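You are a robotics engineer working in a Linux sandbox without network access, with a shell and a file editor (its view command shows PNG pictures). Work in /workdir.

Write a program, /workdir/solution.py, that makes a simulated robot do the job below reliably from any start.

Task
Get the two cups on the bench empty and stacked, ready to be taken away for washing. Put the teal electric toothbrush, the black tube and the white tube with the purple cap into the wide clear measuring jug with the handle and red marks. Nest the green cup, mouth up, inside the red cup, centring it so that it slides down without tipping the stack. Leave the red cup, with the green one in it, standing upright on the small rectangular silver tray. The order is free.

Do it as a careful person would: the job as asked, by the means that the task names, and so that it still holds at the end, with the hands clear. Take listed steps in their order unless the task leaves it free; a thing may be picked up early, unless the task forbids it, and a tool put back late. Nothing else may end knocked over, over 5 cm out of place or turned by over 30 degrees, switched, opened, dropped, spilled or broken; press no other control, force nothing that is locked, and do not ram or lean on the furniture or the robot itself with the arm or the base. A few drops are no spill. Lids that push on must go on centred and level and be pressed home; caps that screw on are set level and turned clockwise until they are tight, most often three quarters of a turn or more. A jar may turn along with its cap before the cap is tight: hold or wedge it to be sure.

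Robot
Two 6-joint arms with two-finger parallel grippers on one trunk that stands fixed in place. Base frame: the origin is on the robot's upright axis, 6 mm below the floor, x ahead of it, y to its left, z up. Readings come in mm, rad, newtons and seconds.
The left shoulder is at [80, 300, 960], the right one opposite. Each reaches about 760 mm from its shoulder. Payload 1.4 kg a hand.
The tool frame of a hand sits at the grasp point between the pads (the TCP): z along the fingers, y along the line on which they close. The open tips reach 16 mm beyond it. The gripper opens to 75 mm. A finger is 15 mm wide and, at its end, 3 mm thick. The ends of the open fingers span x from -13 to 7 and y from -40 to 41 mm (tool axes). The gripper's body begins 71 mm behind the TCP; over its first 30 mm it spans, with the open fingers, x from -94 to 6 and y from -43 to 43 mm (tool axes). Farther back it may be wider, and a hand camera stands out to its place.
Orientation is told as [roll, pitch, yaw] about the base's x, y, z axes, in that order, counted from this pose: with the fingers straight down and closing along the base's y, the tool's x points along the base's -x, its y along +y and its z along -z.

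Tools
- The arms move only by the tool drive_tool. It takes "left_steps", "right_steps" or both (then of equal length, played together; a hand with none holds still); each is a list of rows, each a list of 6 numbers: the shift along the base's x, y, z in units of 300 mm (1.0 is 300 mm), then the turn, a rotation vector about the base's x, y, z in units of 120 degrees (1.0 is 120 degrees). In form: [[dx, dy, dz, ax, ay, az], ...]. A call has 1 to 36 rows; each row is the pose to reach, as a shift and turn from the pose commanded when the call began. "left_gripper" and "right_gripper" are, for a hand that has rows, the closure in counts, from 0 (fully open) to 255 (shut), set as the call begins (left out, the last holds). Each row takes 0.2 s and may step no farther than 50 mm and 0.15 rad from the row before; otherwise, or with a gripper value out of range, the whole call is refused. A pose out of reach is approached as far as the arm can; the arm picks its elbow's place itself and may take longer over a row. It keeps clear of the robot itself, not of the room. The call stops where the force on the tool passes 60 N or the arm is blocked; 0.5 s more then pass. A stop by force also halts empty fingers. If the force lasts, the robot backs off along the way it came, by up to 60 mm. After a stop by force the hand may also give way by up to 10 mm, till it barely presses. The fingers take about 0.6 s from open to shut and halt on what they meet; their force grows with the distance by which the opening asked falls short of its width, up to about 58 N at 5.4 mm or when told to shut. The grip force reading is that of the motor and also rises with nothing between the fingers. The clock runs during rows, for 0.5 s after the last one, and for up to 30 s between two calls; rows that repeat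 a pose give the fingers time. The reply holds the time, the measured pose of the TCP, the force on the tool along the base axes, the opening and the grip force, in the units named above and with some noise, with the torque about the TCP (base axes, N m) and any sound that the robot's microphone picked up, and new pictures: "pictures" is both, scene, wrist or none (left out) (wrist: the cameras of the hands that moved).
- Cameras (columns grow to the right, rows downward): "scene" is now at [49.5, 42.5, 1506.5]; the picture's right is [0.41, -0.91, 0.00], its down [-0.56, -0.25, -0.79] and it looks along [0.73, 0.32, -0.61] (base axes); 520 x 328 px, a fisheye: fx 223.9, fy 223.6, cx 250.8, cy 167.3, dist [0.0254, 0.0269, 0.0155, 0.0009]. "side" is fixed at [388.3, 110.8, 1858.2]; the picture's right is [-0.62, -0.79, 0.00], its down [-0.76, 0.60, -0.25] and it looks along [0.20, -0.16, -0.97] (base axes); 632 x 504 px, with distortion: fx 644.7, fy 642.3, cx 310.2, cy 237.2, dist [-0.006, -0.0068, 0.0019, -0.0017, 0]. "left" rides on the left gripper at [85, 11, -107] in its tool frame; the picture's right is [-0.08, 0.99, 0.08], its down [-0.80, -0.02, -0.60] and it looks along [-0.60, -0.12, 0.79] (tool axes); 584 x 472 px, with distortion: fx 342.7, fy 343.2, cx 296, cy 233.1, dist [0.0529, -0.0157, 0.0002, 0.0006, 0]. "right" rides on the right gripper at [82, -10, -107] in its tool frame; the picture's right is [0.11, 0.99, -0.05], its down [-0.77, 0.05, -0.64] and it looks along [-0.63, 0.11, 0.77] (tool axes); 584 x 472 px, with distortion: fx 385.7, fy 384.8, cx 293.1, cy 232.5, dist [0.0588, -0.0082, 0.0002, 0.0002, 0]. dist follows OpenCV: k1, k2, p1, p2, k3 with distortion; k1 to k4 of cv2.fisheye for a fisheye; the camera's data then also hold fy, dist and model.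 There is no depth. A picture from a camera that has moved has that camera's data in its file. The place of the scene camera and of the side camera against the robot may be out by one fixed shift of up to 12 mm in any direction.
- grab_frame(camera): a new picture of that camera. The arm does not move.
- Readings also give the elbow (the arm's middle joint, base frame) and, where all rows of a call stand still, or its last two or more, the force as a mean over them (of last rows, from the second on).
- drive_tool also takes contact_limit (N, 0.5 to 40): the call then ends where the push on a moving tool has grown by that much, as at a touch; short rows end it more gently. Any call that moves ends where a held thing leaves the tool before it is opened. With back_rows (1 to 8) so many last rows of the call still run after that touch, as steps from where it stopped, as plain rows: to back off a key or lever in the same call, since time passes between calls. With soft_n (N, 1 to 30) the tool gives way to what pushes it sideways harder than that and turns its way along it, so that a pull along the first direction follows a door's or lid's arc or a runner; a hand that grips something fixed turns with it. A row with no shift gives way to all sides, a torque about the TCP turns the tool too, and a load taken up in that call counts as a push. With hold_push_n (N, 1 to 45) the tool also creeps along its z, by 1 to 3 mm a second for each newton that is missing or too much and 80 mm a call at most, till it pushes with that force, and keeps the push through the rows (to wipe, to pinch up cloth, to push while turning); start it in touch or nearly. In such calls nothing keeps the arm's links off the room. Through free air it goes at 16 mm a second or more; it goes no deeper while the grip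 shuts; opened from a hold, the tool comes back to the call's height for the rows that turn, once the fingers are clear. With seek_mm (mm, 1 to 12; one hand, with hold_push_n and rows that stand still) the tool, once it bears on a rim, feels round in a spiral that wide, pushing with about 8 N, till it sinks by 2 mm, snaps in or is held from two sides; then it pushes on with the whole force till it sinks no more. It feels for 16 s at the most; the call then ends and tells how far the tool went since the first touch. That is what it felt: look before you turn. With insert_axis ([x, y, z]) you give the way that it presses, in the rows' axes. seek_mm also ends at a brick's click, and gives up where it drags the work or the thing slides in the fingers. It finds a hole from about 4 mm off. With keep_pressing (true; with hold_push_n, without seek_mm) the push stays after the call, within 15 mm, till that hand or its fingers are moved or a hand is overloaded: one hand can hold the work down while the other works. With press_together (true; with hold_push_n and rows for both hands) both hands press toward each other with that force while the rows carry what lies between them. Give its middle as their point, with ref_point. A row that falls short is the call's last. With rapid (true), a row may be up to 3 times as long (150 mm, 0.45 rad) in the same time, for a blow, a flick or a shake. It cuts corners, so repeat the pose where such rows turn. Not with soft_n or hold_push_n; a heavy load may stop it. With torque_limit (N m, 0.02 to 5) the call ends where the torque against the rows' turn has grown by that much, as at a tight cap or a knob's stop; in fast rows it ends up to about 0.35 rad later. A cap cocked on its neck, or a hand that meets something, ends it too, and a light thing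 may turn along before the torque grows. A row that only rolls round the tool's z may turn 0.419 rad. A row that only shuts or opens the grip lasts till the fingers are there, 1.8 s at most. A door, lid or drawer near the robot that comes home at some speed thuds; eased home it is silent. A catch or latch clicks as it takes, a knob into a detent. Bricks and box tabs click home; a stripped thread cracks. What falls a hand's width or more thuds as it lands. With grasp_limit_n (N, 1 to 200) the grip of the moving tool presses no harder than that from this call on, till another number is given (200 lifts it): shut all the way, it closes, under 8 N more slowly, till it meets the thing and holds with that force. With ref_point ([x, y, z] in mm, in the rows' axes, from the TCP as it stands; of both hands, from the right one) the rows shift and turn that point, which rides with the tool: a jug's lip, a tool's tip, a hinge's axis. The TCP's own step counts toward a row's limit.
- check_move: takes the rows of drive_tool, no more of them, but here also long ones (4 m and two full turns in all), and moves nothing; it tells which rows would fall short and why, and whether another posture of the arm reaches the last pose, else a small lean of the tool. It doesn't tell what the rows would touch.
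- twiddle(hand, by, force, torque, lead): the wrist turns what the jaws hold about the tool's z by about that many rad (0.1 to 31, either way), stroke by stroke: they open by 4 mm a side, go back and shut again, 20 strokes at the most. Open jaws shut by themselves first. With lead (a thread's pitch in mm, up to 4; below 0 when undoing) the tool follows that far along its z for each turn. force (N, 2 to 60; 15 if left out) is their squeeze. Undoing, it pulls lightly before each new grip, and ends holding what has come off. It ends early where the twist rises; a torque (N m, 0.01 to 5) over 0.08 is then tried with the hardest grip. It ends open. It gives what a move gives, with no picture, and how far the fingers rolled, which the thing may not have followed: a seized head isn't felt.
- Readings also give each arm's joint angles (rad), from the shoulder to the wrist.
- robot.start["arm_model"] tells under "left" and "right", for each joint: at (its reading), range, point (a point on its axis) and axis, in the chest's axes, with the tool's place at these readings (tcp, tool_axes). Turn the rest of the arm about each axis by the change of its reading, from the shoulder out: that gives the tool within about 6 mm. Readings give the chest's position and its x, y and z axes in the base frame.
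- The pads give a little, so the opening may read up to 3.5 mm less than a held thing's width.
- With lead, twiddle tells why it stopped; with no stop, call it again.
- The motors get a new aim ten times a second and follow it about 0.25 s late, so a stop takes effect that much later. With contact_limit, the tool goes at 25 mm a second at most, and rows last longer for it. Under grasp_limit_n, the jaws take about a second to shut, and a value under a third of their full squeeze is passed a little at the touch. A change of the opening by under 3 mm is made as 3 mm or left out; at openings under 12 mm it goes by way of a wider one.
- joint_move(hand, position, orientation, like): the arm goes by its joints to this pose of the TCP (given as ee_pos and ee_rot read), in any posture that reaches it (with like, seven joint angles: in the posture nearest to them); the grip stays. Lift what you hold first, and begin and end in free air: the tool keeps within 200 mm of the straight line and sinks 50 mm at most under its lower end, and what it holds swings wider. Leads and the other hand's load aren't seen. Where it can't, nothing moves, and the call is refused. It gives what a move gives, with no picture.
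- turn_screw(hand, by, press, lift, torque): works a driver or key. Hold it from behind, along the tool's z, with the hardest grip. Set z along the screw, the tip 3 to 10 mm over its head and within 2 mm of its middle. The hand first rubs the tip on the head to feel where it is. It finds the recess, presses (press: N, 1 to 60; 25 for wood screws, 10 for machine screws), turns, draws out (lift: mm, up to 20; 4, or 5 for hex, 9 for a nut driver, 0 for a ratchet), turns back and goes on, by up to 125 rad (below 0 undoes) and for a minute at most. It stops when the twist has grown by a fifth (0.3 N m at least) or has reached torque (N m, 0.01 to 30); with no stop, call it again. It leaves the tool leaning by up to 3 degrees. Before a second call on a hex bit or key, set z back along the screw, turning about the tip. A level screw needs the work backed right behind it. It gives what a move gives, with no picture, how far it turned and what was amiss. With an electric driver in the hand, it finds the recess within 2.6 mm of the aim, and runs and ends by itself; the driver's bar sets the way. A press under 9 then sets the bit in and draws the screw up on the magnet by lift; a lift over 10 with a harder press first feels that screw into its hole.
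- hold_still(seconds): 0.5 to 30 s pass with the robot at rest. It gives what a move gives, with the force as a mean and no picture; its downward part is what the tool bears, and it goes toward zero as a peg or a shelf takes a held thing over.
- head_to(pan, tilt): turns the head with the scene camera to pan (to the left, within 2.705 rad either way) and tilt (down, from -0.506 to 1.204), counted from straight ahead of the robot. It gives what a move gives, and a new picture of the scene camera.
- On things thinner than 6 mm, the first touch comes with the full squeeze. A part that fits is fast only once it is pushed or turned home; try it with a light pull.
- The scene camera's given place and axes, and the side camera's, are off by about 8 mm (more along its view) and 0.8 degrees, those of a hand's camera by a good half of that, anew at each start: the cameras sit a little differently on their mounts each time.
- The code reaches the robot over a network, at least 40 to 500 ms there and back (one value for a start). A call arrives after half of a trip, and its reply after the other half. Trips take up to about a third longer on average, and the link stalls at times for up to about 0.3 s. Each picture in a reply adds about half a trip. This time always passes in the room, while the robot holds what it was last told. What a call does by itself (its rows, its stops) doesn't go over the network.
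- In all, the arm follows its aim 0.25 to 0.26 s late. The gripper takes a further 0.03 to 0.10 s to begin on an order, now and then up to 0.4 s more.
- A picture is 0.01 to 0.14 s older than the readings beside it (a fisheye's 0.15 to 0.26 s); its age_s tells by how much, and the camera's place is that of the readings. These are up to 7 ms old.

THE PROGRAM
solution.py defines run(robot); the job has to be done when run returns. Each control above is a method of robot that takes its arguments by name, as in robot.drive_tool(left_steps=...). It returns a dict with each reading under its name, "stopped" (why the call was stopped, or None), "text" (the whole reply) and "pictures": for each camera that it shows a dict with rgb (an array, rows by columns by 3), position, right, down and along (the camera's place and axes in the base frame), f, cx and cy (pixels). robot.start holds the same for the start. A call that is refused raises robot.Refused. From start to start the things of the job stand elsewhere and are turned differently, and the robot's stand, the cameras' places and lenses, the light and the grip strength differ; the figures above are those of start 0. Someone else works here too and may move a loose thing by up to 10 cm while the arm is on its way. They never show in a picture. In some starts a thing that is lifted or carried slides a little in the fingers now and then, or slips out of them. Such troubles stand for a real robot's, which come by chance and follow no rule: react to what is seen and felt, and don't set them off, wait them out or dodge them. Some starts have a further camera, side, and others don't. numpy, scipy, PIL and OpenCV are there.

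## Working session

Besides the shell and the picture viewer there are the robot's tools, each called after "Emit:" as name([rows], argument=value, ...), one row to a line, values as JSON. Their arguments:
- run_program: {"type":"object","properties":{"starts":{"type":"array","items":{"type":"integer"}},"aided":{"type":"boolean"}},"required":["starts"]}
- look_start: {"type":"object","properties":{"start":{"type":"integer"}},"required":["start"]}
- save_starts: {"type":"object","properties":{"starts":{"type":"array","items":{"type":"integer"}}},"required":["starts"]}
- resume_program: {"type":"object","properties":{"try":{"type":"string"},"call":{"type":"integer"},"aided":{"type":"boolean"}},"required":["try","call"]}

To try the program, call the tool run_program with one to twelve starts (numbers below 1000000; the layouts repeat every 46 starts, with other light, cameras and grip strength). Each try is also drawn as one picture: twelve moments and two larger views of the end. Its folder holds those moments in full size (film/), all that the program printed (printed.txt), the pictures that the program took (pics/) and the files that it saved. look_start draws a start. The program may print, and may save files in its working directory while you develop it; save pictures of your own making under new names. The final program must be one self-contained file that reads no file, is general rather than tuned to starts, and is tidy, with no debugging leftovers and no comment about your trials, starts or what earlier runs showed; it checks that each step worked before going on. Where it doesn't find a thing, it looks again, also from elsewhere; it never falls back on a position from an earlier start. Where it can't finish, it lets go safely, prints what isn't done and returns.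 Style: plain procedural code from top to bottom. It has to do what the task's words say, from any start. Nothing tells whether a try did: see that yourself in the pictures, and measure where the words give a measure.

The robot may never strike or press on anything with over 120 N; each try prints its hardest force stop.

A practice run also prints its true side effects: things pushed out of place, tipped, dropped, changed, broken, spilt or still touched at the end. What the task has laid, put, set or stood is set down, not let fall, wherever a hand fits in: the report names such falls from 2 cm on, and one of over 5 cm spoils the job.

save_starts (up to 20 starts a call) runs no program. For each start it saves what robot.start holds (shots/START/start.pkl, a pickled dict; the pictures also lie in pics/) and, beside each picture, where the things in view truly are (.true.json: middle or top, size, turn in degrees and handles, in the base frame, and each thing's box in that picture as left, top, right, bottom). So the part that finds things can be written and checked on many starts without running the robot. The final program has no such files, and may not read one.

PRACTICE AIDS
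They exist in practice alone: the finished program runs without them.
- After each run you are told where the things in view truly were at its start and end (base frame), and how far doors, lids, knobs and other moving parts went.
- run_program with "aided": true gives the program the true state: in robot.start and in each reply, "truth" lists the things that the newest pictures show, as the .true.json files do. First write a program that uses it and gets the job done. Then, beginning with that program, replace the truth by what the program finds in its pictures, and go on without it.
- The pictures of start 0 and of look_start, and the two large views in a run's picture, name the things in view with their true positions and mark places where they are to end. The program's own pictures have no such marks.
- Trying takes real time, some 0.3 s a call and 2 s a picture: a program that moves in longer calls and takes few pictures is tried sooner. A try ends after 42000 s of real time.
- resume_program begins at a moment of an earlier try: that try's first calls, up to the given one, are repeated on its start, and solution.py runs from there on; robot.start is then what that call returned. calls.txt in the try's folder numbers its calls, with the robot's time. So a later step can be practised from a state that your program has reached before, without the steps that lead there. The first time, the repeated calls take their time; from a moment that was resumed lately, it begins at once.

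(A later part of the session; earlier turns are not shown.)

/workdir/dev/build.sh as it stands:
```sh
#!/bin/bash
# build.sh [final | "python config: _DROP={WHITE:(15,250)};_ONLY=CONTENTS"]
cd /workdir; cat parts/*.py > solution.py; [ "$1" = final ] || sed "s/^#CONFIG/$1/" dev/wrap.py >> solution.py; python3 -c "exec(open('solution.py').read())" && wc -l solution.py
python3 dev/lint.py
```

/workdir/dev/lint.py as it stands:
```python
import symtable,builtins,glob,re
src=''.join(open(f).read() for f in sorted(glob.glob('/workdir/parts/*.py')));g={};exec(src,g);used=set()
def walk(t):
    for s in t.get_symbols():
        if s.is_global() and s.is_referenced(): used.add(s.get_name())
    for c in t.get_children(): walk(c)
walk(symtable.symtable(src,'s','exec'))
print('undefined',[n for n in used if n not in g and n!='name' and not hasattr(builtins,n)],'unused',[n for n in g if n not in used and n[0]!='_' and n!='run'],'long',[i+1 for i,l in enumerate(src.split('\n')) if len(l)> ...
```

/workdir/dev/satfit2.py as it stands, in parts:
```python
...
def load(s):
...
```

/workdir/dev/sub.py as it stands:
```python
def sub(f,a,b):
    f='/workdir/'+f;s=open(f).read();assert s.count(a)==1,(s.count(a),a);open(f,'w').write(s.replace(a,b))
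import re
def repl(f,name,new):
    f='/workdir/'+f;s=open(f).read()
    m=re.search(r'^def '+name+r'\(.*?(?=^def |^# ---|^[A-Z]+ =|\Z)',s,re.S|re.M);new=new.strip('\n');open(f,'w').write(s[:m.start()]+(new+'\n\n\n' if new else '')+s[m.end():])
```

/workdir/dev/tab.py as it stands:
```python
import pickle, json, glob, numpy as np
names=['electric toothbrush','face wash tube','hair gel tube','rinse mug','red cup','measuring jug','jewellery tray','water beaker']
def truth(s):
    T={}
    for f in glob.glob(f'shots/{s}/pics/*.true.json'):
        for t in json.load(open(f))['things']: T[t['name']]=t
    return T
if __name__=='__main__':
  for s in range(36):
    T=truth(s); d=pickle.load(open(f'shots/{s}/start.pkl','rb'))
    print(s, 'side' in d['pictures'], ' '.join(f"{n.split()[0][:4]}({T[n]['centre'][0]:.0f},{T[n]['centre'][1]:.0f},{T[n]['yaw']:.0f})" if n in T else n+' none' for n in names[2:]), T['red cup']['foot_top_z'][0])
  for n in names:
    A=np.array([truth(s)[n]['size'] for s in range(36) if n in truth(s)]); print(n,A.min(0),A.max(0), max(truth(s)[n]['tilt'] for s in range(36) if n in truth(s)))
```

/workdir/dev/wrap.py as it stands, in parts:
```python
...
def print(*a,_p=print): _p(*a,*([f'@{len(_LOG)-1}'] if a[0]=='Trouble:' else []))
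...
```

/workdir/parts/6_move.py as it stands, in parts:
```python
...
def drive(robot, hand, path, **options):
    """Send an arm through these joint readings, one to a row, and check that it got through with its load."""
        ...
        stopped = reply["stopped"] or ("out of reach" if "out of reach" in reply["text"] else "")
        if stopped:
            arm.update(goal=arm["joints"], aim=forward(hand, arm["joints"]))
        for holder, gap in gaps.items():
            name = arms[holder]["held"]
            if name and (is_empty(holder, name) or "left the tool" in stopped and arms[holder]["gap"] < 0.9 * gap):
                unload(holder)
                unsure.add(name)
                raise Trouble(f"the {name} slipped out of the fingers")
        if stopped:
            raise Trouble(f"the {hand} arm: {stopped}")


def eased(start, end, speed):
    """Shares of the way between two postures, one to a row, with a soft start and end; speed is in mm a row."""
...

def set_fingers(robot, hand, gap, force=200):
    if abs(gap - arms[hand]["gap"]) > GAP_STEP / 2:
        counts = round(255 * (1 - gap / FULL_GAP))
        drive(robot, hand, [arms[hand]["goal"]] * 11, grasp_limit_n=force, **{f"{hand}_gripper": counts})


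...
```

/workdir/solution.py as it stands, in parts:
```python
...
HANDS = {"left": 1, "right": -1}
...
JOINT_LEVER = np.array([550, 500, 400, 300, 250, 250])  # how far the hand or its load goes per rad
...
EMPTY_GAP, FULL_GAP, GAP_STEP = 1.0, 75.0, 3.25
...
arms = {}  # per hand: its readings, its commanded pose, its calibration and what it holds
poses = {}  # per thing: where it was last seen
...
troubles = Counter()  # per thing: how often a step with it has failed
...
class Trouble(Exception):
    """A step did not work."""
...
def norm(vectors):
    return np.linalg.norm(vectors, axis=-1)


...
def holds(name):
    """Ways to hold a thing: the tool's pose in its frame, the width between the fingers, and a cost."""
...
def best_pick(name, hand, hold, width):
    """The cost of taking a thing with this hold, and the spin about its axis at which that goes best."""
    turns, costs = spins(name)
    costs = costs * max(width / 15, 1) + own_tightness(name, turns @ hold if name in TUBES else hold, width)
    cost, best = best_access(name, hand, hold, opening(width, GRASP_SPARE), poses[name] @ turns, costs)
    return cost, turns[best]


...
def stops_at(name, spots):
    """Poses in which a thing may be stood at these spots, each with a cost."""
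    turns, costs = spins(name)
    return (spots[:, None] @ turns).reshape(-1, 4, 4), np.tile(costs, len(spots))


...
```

```bash
cd /workdir && for r in 74 75 81; do echo == $r; grep "set_fingers\|Trouble\|====\|check_hold" runs/045_start$r/trace.txt | cut -c1-130| head -24; done; echo == 68;  grep "set_fingers\|====" runs/045_start68/trace.txt | cut -c1-130| head -3; python3 - <<'E'
import pickle
L=pickle.load(open('runs/045_start68/log.pkl','rb'))
for i,(m,kw,r) in enumerate(L):
    if m=='drive_tool' and 60<kw.get('right_gripper',0): print(i,round(75*(1-kw['right_gripper']/255),1),kw.get('grasp_limit_n'),r['right_finger_gap'],r['right_grip_force'],(r['stopped'] or '')[:17],[(t['centre'],t['tilt']) for t in r.get('truth') or [] if 'gel' in t['name']])
E
```

```text
== 74
54 [55] plan_move ======== white tube right cost 8.7 width 47 [ 525.2 -171.   939.5] h39 p40 stop None
55 [55] set_fingers right 69 -> 69.1 F 0.1
68 [56] set_fingers right 51 -> 51.1 F 0.1
69 [56] set_fingers right 47 -> 48.4 F 0.0
70 [56] set_fingers right 44 -> 43.4 F 2.3
71 [56] set_fingers right 41 -> 41.2 F 5.1
75 [56] check_hold True gap 41.2 hold [  0.2   0.5 113.3] h-92 p42
83 [58] check_hold False gap 41.2 hold [  0.2   0.5 113.3] h-92 p42
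90 [58] check_hold False gap 41.2 hold [  0.2   0.5 113.3] h-92 p42
95 [59] check_hold False gap 41.2 hold [  0.2   0.5 113.3] h-92 p42
98 [59] check_hold False gap 41.2 hold [  0.2   0.5 113.3] h-92 p42
100 [59] set_fingers right 52 -> 52.4 F 0.0
== 75
54 [53] plan_move ======== white tube right cost 9.7 width 47 [484.4  63.8 942.9] h30 p50 stop None
55 [53] set_fingers right 69 -> 69.0 F 0.1
68 [55] set_fingers right 51 -> 51.0 F 0.1
69 [55] set_fingers right 47 -> 45.6 F 1.4
69 [55] set_fingers right 44 -> 45.6 F 1.4
70 [55] set_fingers right 41 -> 41.6 F 5.1
74 [55] check_hold False gap 41.6 hold [  1.5  -1.  119.6] h-90 p50
83 [56] check_hold True gap 41.6 hold [  0.4   1.2 121.2] h-87 p50
88 [57] check_hold False gap 41.6 hold [  0.4   1.2 121.2] h-87 p50
92 [57] check_hold False gap 41.6 hold [  0.4   1.2 121.2] h-87 p50
96 [58] check_hold False gap 41.6 hold [  0.4   1.2 121.2] h-87 p50
98 [58] set_fingers right 55 -> 54.6 F 0.0
== 81
54 [60] plan_move ======== white tube right cost 16.0 width 28 [ 594.4 -218.6  902.8] h5 p60 stop [ 570. -220.]
55 [60] set_fingers right 50 -> 50.0 F 0.1
73 [61] set_fingers right 31 -> 32.0 F 0.1
74 [61] set_fingers right 28 -> 29.0 F 0.0
75 [61] set_fingers right 25 -> 26.0 F 0.1
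76 [61] set_fingers right 22 -> 22.5 F 10.0
77 [61] set_fingers right 18 -> 22.5 F 9.7
78 [61] set_fingers right 0 -> 22.5 F 10.4
82 [61] check_hold False gap 22.5 hold [ 2.2  2.5 79.9] h0 p60
90 [62] check_hold True gap 22.5 hold [ 1.   1.1 80.8] h2 p61
95 [62] check_hold False gap 22.5 hold [ 1.   1.1 80.8] h2 p61
99 [63] check_hold False gap 22.5 hold [ 1.   1.1 80.8] h2 p61
102 [63] check_hold False gap 22.5 hold [ 1.   1.1 80.8] h2 p61
104 [63] set_fingers right 32 -> 31.5 F 0.1
110 [83] plan_move ======== white tube right cost 10.0 width 47 [ 570.6 -219.4  942.7] h62 p45 stop None
111 [83] set_fingers right 69 -> 69.0 F 0.0
127 [85] set_fingers right 51 -> 51.0 F 0.1
128 [85] set_fingers right 47 -> 46.5 F 6.1
129 [85] set_fingers right 44 -> 45.5 F 11.0
133 [85] check_hold False gap 45.5 hold [  1.6  -2.2 120.2] h89 p45
142 [87] check_hold True gap 45.0 hold [ -0.4  -1.4 118.5] h95 p44
150 [87] check_hold False gap 45.0 hold [ -0.4  -1.4 118.5] h95 p44
156 [88] check_hold False gap 45.0 hold [ -0.4  -1.4 118.5] h95 p44
159 [88] check_hold False gap 45.0 hold [ -0.4  -1.4 118.5] h95 p44
== 68
54 [51] plan_move ======== white tube right cost 12.1 width 47 [ 691.  -120.5  941.4] h5 p55 stop None
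55 [51] set_fingers right 69 -> 69.1 F 0.0
71 [52] set_fingers right 51 -> 52.3 F 0.0
71 50.6 15 52.3 0.0  [([693.0, -121.0, 888.0], 0)]
72 47.4 15 46.6 0.7  [([693.0, -123.0, 889.0], 1)]
73 44.1 15 43.9 2.5 stopped in row 3  [([693.0, -123.0, 889.0], 0)]
74 52.9 200 53.0 0.0  [([693.0, -122.0, 888.0], 0)]
91 50.6 15 50.9 0.0  [([693.0, -123.0, 888.0], 0)]
92 47.4 15 46.8 0.9  [([693.0, -122.0, 889.0], 1)]
93 44.1 15 44.2 3.0 stopped in row 4  [([693.0, -122.0, 889.0], 1)]
94 53.2 200 53.3 0.1  [([693.0, -123.0, 888.0], 0)]
110 50.6 15 52.3 0.1  [([693.0, -123.0, 888.0], 0)]
111 47.4 15 47.5 0.3  [([693.0, -123.0, 888.0], 0)]
112 44.1 15 43.2 3.6 stopped in row 1  [([693.0, -122.0, 888.0], 0)]
113 52.1 200 52.3 0.1  [([693.0, -123.0, 888.0], 0)]
129 50.6 15 50.9 0.1  [([693.0, -123.0, 888.0], 0)]
130 47.4 15 46.6 0.8  [([693.0, -122.0, 888.0], 0)]
131 44.1 15 44.2 3.1 stopped in row 3  [([693.0, -122.0, 888.0], 0)]
132 53.2 200 53.0 0.0  [([693.0, -122.0, 888.0], 0)]
148 50.6 15 50.9 0.0  [([693.0, -122.0, 888.0], 0)]
149 47.4 15 48.5 0.3  [([693.0, -122.0, 888.0], 0)]
150 44.1 15 43.9 2.8 stopped in row 4  [([693.0, -122.0, 888.0], 0)]
151 52.9 200 53.0 0.1  [([693.0, -122.0, 888.0], 0)]
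168 50.6 15 50.9 0.0  [([693.0, -122.0, 888.0], 0)]
169 47.4 15 47.5 0.1  [([693.0, -123.0, 888.0], 0)]
170 44.1 15 43.0 4.5 stopped in row 1  [([692.0, -123.0, 888.0], 0)]
171 52.1 200 52.1 0.0  [([692.0, -124.0, 888.0], 0)]
188 50.6 15 50.9 0.0  [([692.0, -124.0, 888.0], 0)]
189 47.4 15 48.5 0.2  [([693.0, -124.0, 888.0], 0)]
190 44.1 15 43.4 2.6 stopped in row 2  [([693.0, -124.0, 888.0], 0)]
191 52.4 200 52.6 0.0  [([693.0, -124.0, 888.0], 0)]
```

```bash
cd /workdir && python3 - <<'E'
import sys;sys.path.insert(0,'dev')
from sub import *
sub('parts/6_move.py','''                raise Trouble(f"the {name} slipped out of the fingers")
        if stopped:
''','''                raise Trouble(f"the {name} slipped out of the fingers")
        if "left the tool" in stopped:  # but the fingers tell otherwise, so the rest of the way is still to go
            drive(robot, hand, path[1 + norm((path - arm["joints"]) * JOINT_LEVER).argmin():])
            return
        if stopped:
''')
repl('parts/6_move.py','set_fingers','''
def set_fingers(robot, hand, gap, force=200):
    counts = round(255 * (1 - gap / FULL_GAP))
    drive(robot, hand, [arms[hand]["goal"]] * 11, grasp_limit_n=force, **{f"{hand}_gripper": counts})
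''')
E
dev/build.sh "_ONLY=[WHITE]"; cat >> solution.py <<'E'
_pm=plan_move
def plan_move(name):
    if troubles[name]: return _pm(name)
    o=[(h,hold,w) for h in HANDS for hold,w,_ in holds(name) if 26<w<35]
    c=[best_pick(name,*x)[0] for x in o];h,hold,w=o[np.argmin(c)];print('face',w,min(c))
    if min(c)>99: return _pm(name)
    return {"cost":min(c),"hand":h,"hold":best_pick(name,h,hold,w)[1]@hold,"width":w,"stop":stops_at(name,poses[name][None].copy())}
E
```

```text
1793 solution.py
undefined [] unused ['build_edges'] long []
```

Emit:
run_program(starts=[74,75,68], aided=true)

```text
start 74: the program ran to its end; ended at 618 s after 187 calls; force stops 0; side effects: none; picture: runs/046_start74/film.png
truly, at the start (base frame, mm): electric toothbrush middle [562.0, -22.0, 934.0], turned 105.0 degrees; measuring jug middle [618.0, -298.0, 898.0], turned -81.0 degrees; face wash tube middle [715.0, -74.0, 925.0], turned 82.0 degrees; hair gel tube middle [527.0, -172.0, 888.0], turned 129.0 degrees; rinse mug middle [562.0, -23.0, 868.0], turned 105.0 degrees; red cup middle [715.0, -74.0, 873.0], turned 82.0 degrees; jewellery tray middle [601.0, 209.0, 833.0], turned 118.0 degrees; gold bangle middle [612.0, 360.0, 830.0], turned 88.0 degrees; silver locket middle [615.0, 440.0, 831.0], turned 88.0 degrees; polish drawer middle [627.0, 357.0, 703.0], slid to 0.0 (shut 0.0, open 240.0); wide middle drawer middle [606.0, -145.0, 722.0], slid to 0.0 (shut 0.0, open 240.0); lipstick cap middle [727.0, -206.0, 877.0], turned -117.0 degrees; lipstick middle [727.0, -206.0, 859.0], turned -117.0 degrees; red nail tips middle [739.0, -385.0, 839.0], turned -139.0 degrees; toothbrush head middle [569.0, -21.0, 1030.0], turned to 0.0 degrees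 (shut 0.0, open 360.0); brush drawer middle [627.0, 357.0, 553.0], slid to 0.0 (shut 0.0, open 240.0)
truly, at the end (base frame, mm): electric toothbrush middle [562.0, -22.0, 934.0], turned 105.0 degrees; measuring jug middle [618.0, -298.0, 898.0], turned -81.0 degrees; face wash tube middle [715.0, -74.0, 925.0], turned 82.0 degrees; hair gel tube middle [631.0, -279.0, 892.0], turned 89.0 degrees; rinse mug middle [562.0, -23.0, 868.0], turned 105.0 degrees; red cup middle [715.0, -74.0, 873.0], turned 82.0 degrees; jewellery tray middle [601.0, 209.0, 833.0], turned 118.0 degrees; toothbrush head middle [569.0, -21.0, 1030.0], turned to 0.0 degrees (shut 0.0, open 360.0); gold bangle middle [612.0, 360.0, 830.0], turned 88.0 degrees; silver locket middle [615.0, 440.0, 831.0], turned 88.0 degrees; lipstick cap middle [727.0, -206.0, 877.0], turned -117.0 degrees; lipstick middle [727.0, -206.0, 859.0], turned -117.0 degrees
truly, parts that move: polish drawer slides from 0 (shut) to 240 (open) mm: 0 at the start, 0 to 0 on the way, 0 at the end; wide middle drawer slides from 0 (shut) to 240 (open) mm: 0 at the start, 0 to 0 on the way, 0 at the end; toothbrush head turns from 0 (shut) to 360 (open) degrees: 0 at the start, 0 to 0 on the way, 0 at the end; brush drawer slides from 0 (shut) to 240 (open) mm: 0 at the start, 0 to 0 on the way, 0 at the end; toothbrush button slides from 0 (shut) to 3 (open) mm: -0 at the start, -0 to -0 on the way, -0 at the end; hair dryer switch turns from 0 (shut) to 50 (open) degrees: -0 at the start, -0 to -0 on the way, -0 at the end
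face 28.038529699431223 1.7640643788557875
Not done: the toothbrush in the jug, the black tube in the jug, the red cup in the tray, the green cup in the red cup

start 75: the program ran to its end; ended at 626 s after 202 calls; force stops 0; side effects: none; picture: runs/046_start75/film.png
truly, at the start (base frame, mm): electric toothbrush middle [504.0, 133.0, 936.0], turned 105.0 degrees; measuring jug middle [637.0, -161.0, 900.0], turned 105.0 degrees; face wash tube middle [649.0, 92.0, 927.0], turned 96.0 degrees; hair gel tube middle [485.0, 64.0, 890.0], turned 120.0 degrees; rinse mug middle [504.0, 133.0, 870.0], turned 105.0 degrees; red cup middle [649.0, 92.0, 875.0], turned 96.0 degrees; jewellery tray middle [490.0, 296.0, 835.0], turned 77.0 degrees; toothbrush button middle [521.0, 137.0, 927.0], slid to -0.0 (shut 0.0, open 3.0); toothbrush head middle [511.0, 135.0, 1032.0], turned to 0.0 degrees (shut 0.0, open 360.0); gold bangle middle [575.0, 468.0, 832.0], turned 92.0 degrees; polish drawer middle [551.0, 464.0, 705.0], slid to 39.2 (shut 0.0, open 240.0); silver locket middle [573.0, 547.0, 833.0], turned 92.0 degrees; roller drawer middle [624.0, -539.0, 705.0], slid to 0.0 (shut 0.0, open 240.0); wide middle drawer middle [607.0, -37.0, 724.0], slid to 0.0 (shut 0.0, open 240.0); lipstick cap middle [761.0, -152.0, 878.0], turned -88.0 degrees; water beaker middle [772.0, 427.0, 892.0], turned 92.0 degrees
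truly, at the end (base frame, mm): electric toothbrush middle [504.0, 133.0, 936.0], turned 105.0 degrees; measuring jug middle [637.0, -161.0, 900.0], turned 105.0 degrees; face wash tube middle [649.0, 92.0, 927.0], turned 96.0 degrees; hair gel tube middle [658.0, -170.0, 894.0], turned 104.0 degrees; rinse mug middle [504.0, 133.0, 870.0], turned 105.0 degrees; red cup middle [649.0, 92.0, 875.0], turned 96.0 degrees; jewellery tray middle [490.0, 296.0, 835.0], turned 77.0 degrees; toothbrush head middle [511.0, 135.0, 1032.0], turned to 0.0 degrees (shut 0.0, open 360.0); toothbrush button middle [521.0, 137.0, 927.0], slid to -0.0 (shut 0.0, open 3.0); gold bangle middle [575.0, 468.0, 832.0], turned 92.0 degrees; silver locket middle [573.0, 547.0, 833.0], turned 92.0 degrees
truly, parts that move: toothbrush button slides from 0 (shut) to 3 (open) mm: -0 at the start, -0 to -0 on the way, -0 at the end; toothbrush head turns from 0 (shut) to 360 (open) degrees: 0 at the start, 0 to 0 on the way, 0 at the end; polish drawer slides from 0 (shut) to 240 (open) mm: 39.2 at the start, 39.2 to 39.2 on the way, 39.2 at the end; roller drawer slides from 0 (shut) to 240 (open) mm: 0 at the start, 0 to 0 on the way, 0 at the end; wide middle drawer slides from 0 (shut) to 240 (open) mm: 0 at the start, 0 to 0 on the way, 0 at the end; hair dryer switch turns from 0 (shut) to 50 (open) degrees: -0 at the start, -0 to -0 on the way, -0 at the end; wax heat dial turns from 0 (shut) to 140 (open) degrees: 0 at the start, 0 to 0 on the way, 0 at the end
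face 27.532381029306983 7.791471047925096
Not done: the toothbrush in the jug, the black tube in the jug, the red cup in the tray, the green cup in the red cup

start 68: the program ran to its end; ended at 478 s after 143 calls; force stops 0; side effects: none; picture: runs/046_start68/film.png
truly, at the start (base frame, mm): electric toothbrush middle [541.0, 15.0, 934.0], turned 109.0 degrees; measuring jug middle [658.0, -251.0, 898.0], turned 150.0 degrees; face wash tube middle [669.0, 38.0, 926.0], turned 86.0 degrees; hair gel tube middle [693.0, -121.0, 888.0], turned -84.0 degrees; rinse mug middle [541.0, 15.0, 868.0], turned 109.0 degrees; red cup middle [669.0, 38.0, 873.0], turned 86.0 degrees; jewellery tray middle [667.0, 182.0, 834.0], turned 114.0 degrees; gold bangle middle [584.0, 401.0, 831.0], turned 96.0 degrees; silver locket middle [576.0, 480.0, 832.0], turned 96.0 degrees; polish drawer middle [599.0, 400.0, 704.0], slid to 0.0 (shut 0.0, open 240.0); toothbrush head middle [549.0, 17.0, 1031.0], turned to 0.0 degrees (shut 0.0, open 360.0); wide middle drawer middle [649.0, -100.0, 722.0], slid to 0.0 (shut 0.0, open 240.0); water beaker middle [786.0, 343.0, 891.0], turned 96.0 degrees; lipstick cap middle [776.0, -160.0, 877.0], turned -119.0 degrees; brush drawer middle [599.0, 400.0, 554.0], slid to 0.0 (shut 0.0, open 240.0); lipstick middle [776.0, -160.0, 859.0], turned -119.0 degrees
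truly, at the end (base frame, mm): electric toothbrush middle [541.0, 15.0, 934.0], turned 109.0 degrees; measuring jug middle [693.0, -317.0, 898.0], turned 149.0 degrees; face wash tube middle [669.0, 38.0, 926.0], turned 86.0 degrees; hair gel tube middle [706.0, -321.0, 892.0], turned -95.0 degrees; rinse mug middle [541.0, 15.0, 868.0], turned 109.0 degrees; red cup middle [669.0, 38.0, 873.0], turned 86.0 degrees; jewellery tray middle [667.0, 182.0, 834.0], turned 114.0 degrees; toothbrush head middle [549.0, 17.0, 1031.0], turned to 0.0 degrees (shut 0.0, open 360.0); gold bangle middle [584.0, 401.0, 831.0], turned 96.0 degrees; silver locket middle [576.0, 480.0, 832.0], turned 96.0 degrees
truly, parts that move: polish drawer slides from 0 (shut) to 240 (open) mm: 0 at the start, 0 to 0 on the way, 0 at the end; toothbrush head turns from 0 (shut) to 360 (open) degrees: 0 at the start, 0 to 0 on the way, 0 at the end; wide middle drawer slides from 0 (shut) to 240 (open) mm: 0 at the start, 0 to 0 on the way, 0 at the end; brush drawer slides from 0 (shut) to 240 (open) mm: 0 at the start, 0 to 0 on the way, 0 at the end; toothbrush button slides from 0 (shut) to 3 (open) mm: -0 at the start, -0 to -0 on the way, -0 at the end; hair dryer switch turns from 0 (shut) to 50 (open) degrees: -0 at the start, -0 to -0 on the way, -0 at the end; wax heat dial turns from 0 (shut) to 140 (open) degrees: 0 at the start, 0 to 0 on the way, 0 at the end; cleaner start button slides from 0 (shut) to 3 (open) mm: -0 at the start, -0 to -0 on the way, -0 at the end
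face 29.0341187977249 inf
Trouble: not seen where expected: jug @80
Not done: the toothbrush in the jug, the black tube in the jug, the red cup in the tray, the green cup in the red cup
```

```bash
cd /workdir; for r in 74 75 68; do echo == $r; grep "set_fingers\|Trouble\|====\|STOP" runs/046_start$r/trace.txt | cut -c1-100| head -24; done; cat dev/plan_test.py
```

```text
== 74
55 [34] set_fingers right 50 -> 49.9 F 0.1
70 [35] set_fingers right 31 -> 31.9 F 0.1
71 [35] set_fingers right 28 -> 29.1 F 0.1
72 [35] set_fingers right 25 -> 23.9 F 2.3
73 [35] set_fingers right 22 -> 22.0 F 5.9
100 [37] set_fingers right 33 -> 32.9 F 0.1
106 [55] plan_move ======== white tube right cost 8.7 width 47 [ 525.2 -167.9  939. ] h40 p40 stop N
107 [55] set_fingers right 69 -> 68.8 F 0.1
122 [56] set_fingers right 51 -> 51.1 F 0.1
123 [56] set_fingers right 47 -> 48.4 F 0.1
124 [56] set_fingers right 44 -> 43.7 F 1.6
125 [56] set_fingers right 41 -> 41.5 F 4.7
152 [59] set_fingers right 53 -> 52.4 F 0.4
== 75
55 [31] set_fingers right 50 -> 49.0 F 0.1
73 [32] set_fingers right 31 -> 30.9 F 0.0
74 [32] set_fingers right 28 -> 28.0 F 0.1
75 STOP stopped in row 4 (right hand): the held thing left the tool; the commanded pose is now the m
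76 [32] set_fingers right 24 -> 23.7 F 2.9
77 [32] set_fingers right 21 -> 21.8 F 6.7
105 [34] set_fingers right 32 -> 32.5 F 0.1
111 [53] plan_move ======== white tube right cost 10.2 width 47 [484.   61.6 941.7] h18 p50 stop Non
112 [53] set_fingers right 69 -> 69.0 F 0.0
128 [54] set_fingers right 51 -> 51.0 F 0.1
129 [54] set_fingers right 47 -> 46.5 F 0.5
130 STOP stopped in row 3 (right hand): the held thing left the tool; the commanded pose is now the 
131 [54] set_fingers right 44 -> 43.8 F 1.5
132 [54] set_fingers right 41 -> 41.6 F 4.3
164 [57] set_fingers right 53 -> 52.6 F 0.1
== 68
54 [47] plan_move ======== white tube right cost 12.1 width 47 [ 691.4 -120.5  941.4] h5 p55 stop No
55 [47] set_fingers right 69 -> 69.1 F 0.1
69 [48] set_fingers right 51 -> 52.3 F 0.1
70 [48] set_fingers right 47 -> 46.6 F 1.2
71 STOP stopped in row 2 (right hand): the held thing left the tool; the commanded pose is now the m
72 [48] set_fingers right 44 -> 43.9 F 3.0
73 [48] set_fingers right 41 -> 42.0 F 6.3
Trouble: not seen where expected: jug @80
110 [52] set_fingers right 56 -> 55.9 F 0.2
exec(open('/workdir/dev/off.py').read())
from tab import truth
def desc(hand,T):
    z=T[:3,2];return f"h{np.degrees(np.arctan2(z[1],z[0])):.0f}p{np.degrees(np.arccos(-z[2])):.0f}"
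def setup(s):
    poses.clear();poses.update(true_poses(truth(s)));room['bench']=poses[RED][2,3];room['feet']=np.concatenate([apply(poses[n],ring(n,0,8))[:,:2] for n in others(HANDLE)]);room['front']=room['feet'][:,0].min()
    for h in HANDS: arms[h]=dict(joints=posture(h,HOME),way=np.zeros(6),errors=np.zeros(15),gap=75,held=None);set_errors(h,np.zeros(18))
def play(verbose=True):
    o=[];ok=True
    for step in range(10):
        todo=[n for n in CONTENTS+CUPS if not is_done(n)][:1]
        if not todo: break
        n,p=min([(n,plan_move(n)) for n in todo],key=lambda a:a[1]['cost']+4*(a[0]==BRUSH))
        if not np.isfinite(p['cost']): o.append(n+' FAIL');ok=False;break
        t=best_place(n,p['hand'],p['hold'],p['width'],*(p['stop'] or goals(n)))[1].copy()
        g=poses[n]@p['hold'];pts,r=hand_balls(opening(p['width'],GRASP_SPARE));c1=clearance(apply(g,pts),r,others(n))
        pts,r=hand_balls(opening(p['width'],RELEASE_SPARE));c2=clearance(apply(t@p['hold'],pts),r,others(n))
        z=room['bench'] if p['stop'] else room['bench']+{RED:3,GREEN:8}.get(n,5)
        o.append(f"{n[:3]}:{p['hand'][0].upper()}{'*' if p['stop'] else ''} {p['cost']:.0f} w{p['width']:.0f} {desc(0,g)} {c1:.0f}/{c2:.0f}"+(f" f{t[2,3]-z:.0f}" if t[2,3]-z>.5 else ''));t[2,3]=z;poses[n]=t
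        if p['stop']: o[-1]+=f" at {t[:2,3]} "+str(min((round(norm(np.subtract(x['centre'][:2],t[:2,3]))-max(x['size'][:2])/2),k) for k,x in truth(s).items() if k not in TN.values() and 'toothbrush' not in k and 'centre' in x and 'size' in x))
    return o
if __name__=='__main__':
  for s in eval(sys.argv[1]):
    t0=time.time();setup(s);print(s,' | '.join(play()),f'{time.time()-t0:.0f}s',flush=True)
```

```bash
cd /workdir && export OMP_NUM_THREADS=1; (python3 dev/plan_test.py "[1,8,9,15]" > /tmp/p0.txt & python3 dev/plan_test.py "[17,20,35]" > /tmp/p1.txt; wait); cut -c1-150 /tmp/p0.txt /tmp/p1.txt; dev/build.sh
```

```text
1 whi:R* 18 w28 h45p55 20/18 at [520. -20.] (302, 'lipstick') | whi:R 11 w47 h60p40 14/5 f5 | too:R 3 w8 h29p85 50/16 | bla:L 7 w55 h-22p85 5/21 | red
8 whi:L* 20 w28 h7p65 5/28 at [545. 105.] (252, 'gold bangle') | whi:R 11 w47 h30p55 23/3 f10 | too:R 3 w8 h6p85 50/17 | bla:L* 14 w55 h-14p80 14/50 a
9 whi:R* 17 w28 h9p65 25/16 at [ 545. -120.] (199, 'lipstick cap') | whi:R 10 w47 h-30p50 19/3 f5 | too:R 3 w8 h8p85 50/16 | bla:L* 12 w55 h-14p75 24/
15 whi:L* 24 w27 h-6p75 6/6 at [570. 105.] (301, 'gold bangle') | whi:R 12 w47 h30p55 39/3 f10 | too:R 3 w8 h3p85 50/16 | bla:R 8 w55 h2p85 5/11 | red
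17 whi:R* 16 w28 h14p60 40/40 at [ 545. -120.] (282, 'lipstick') | whi:R 10 w47 h-30p50 50/3 f5 | too:R 3 w8 h37p85 50/16 | bla:L* 13 w55 h-7p80 14/50
20 whi:R* 17 w28 h3p65 23/25 at [595. -95.] (489, 'gold bangle') | whi:R 10 w47 h60p50 28/3 f5 | too:R 3 w8 h40p85 50/16 | bla:R 11 w53 h25p95 3/6 | r
35 whi:R* 16 w28 h5p55 49/33 at [ 570. -220.] (129, 'lipstick cap') | whi:R 9 w47 h60p45 18/4 f5 | too:R 3 w8 h49p80 50/17 | bla:R 5 w55 h-5p80 14/12 
1793 solution.py
undefined [] unused ['build_edges'] long []
```

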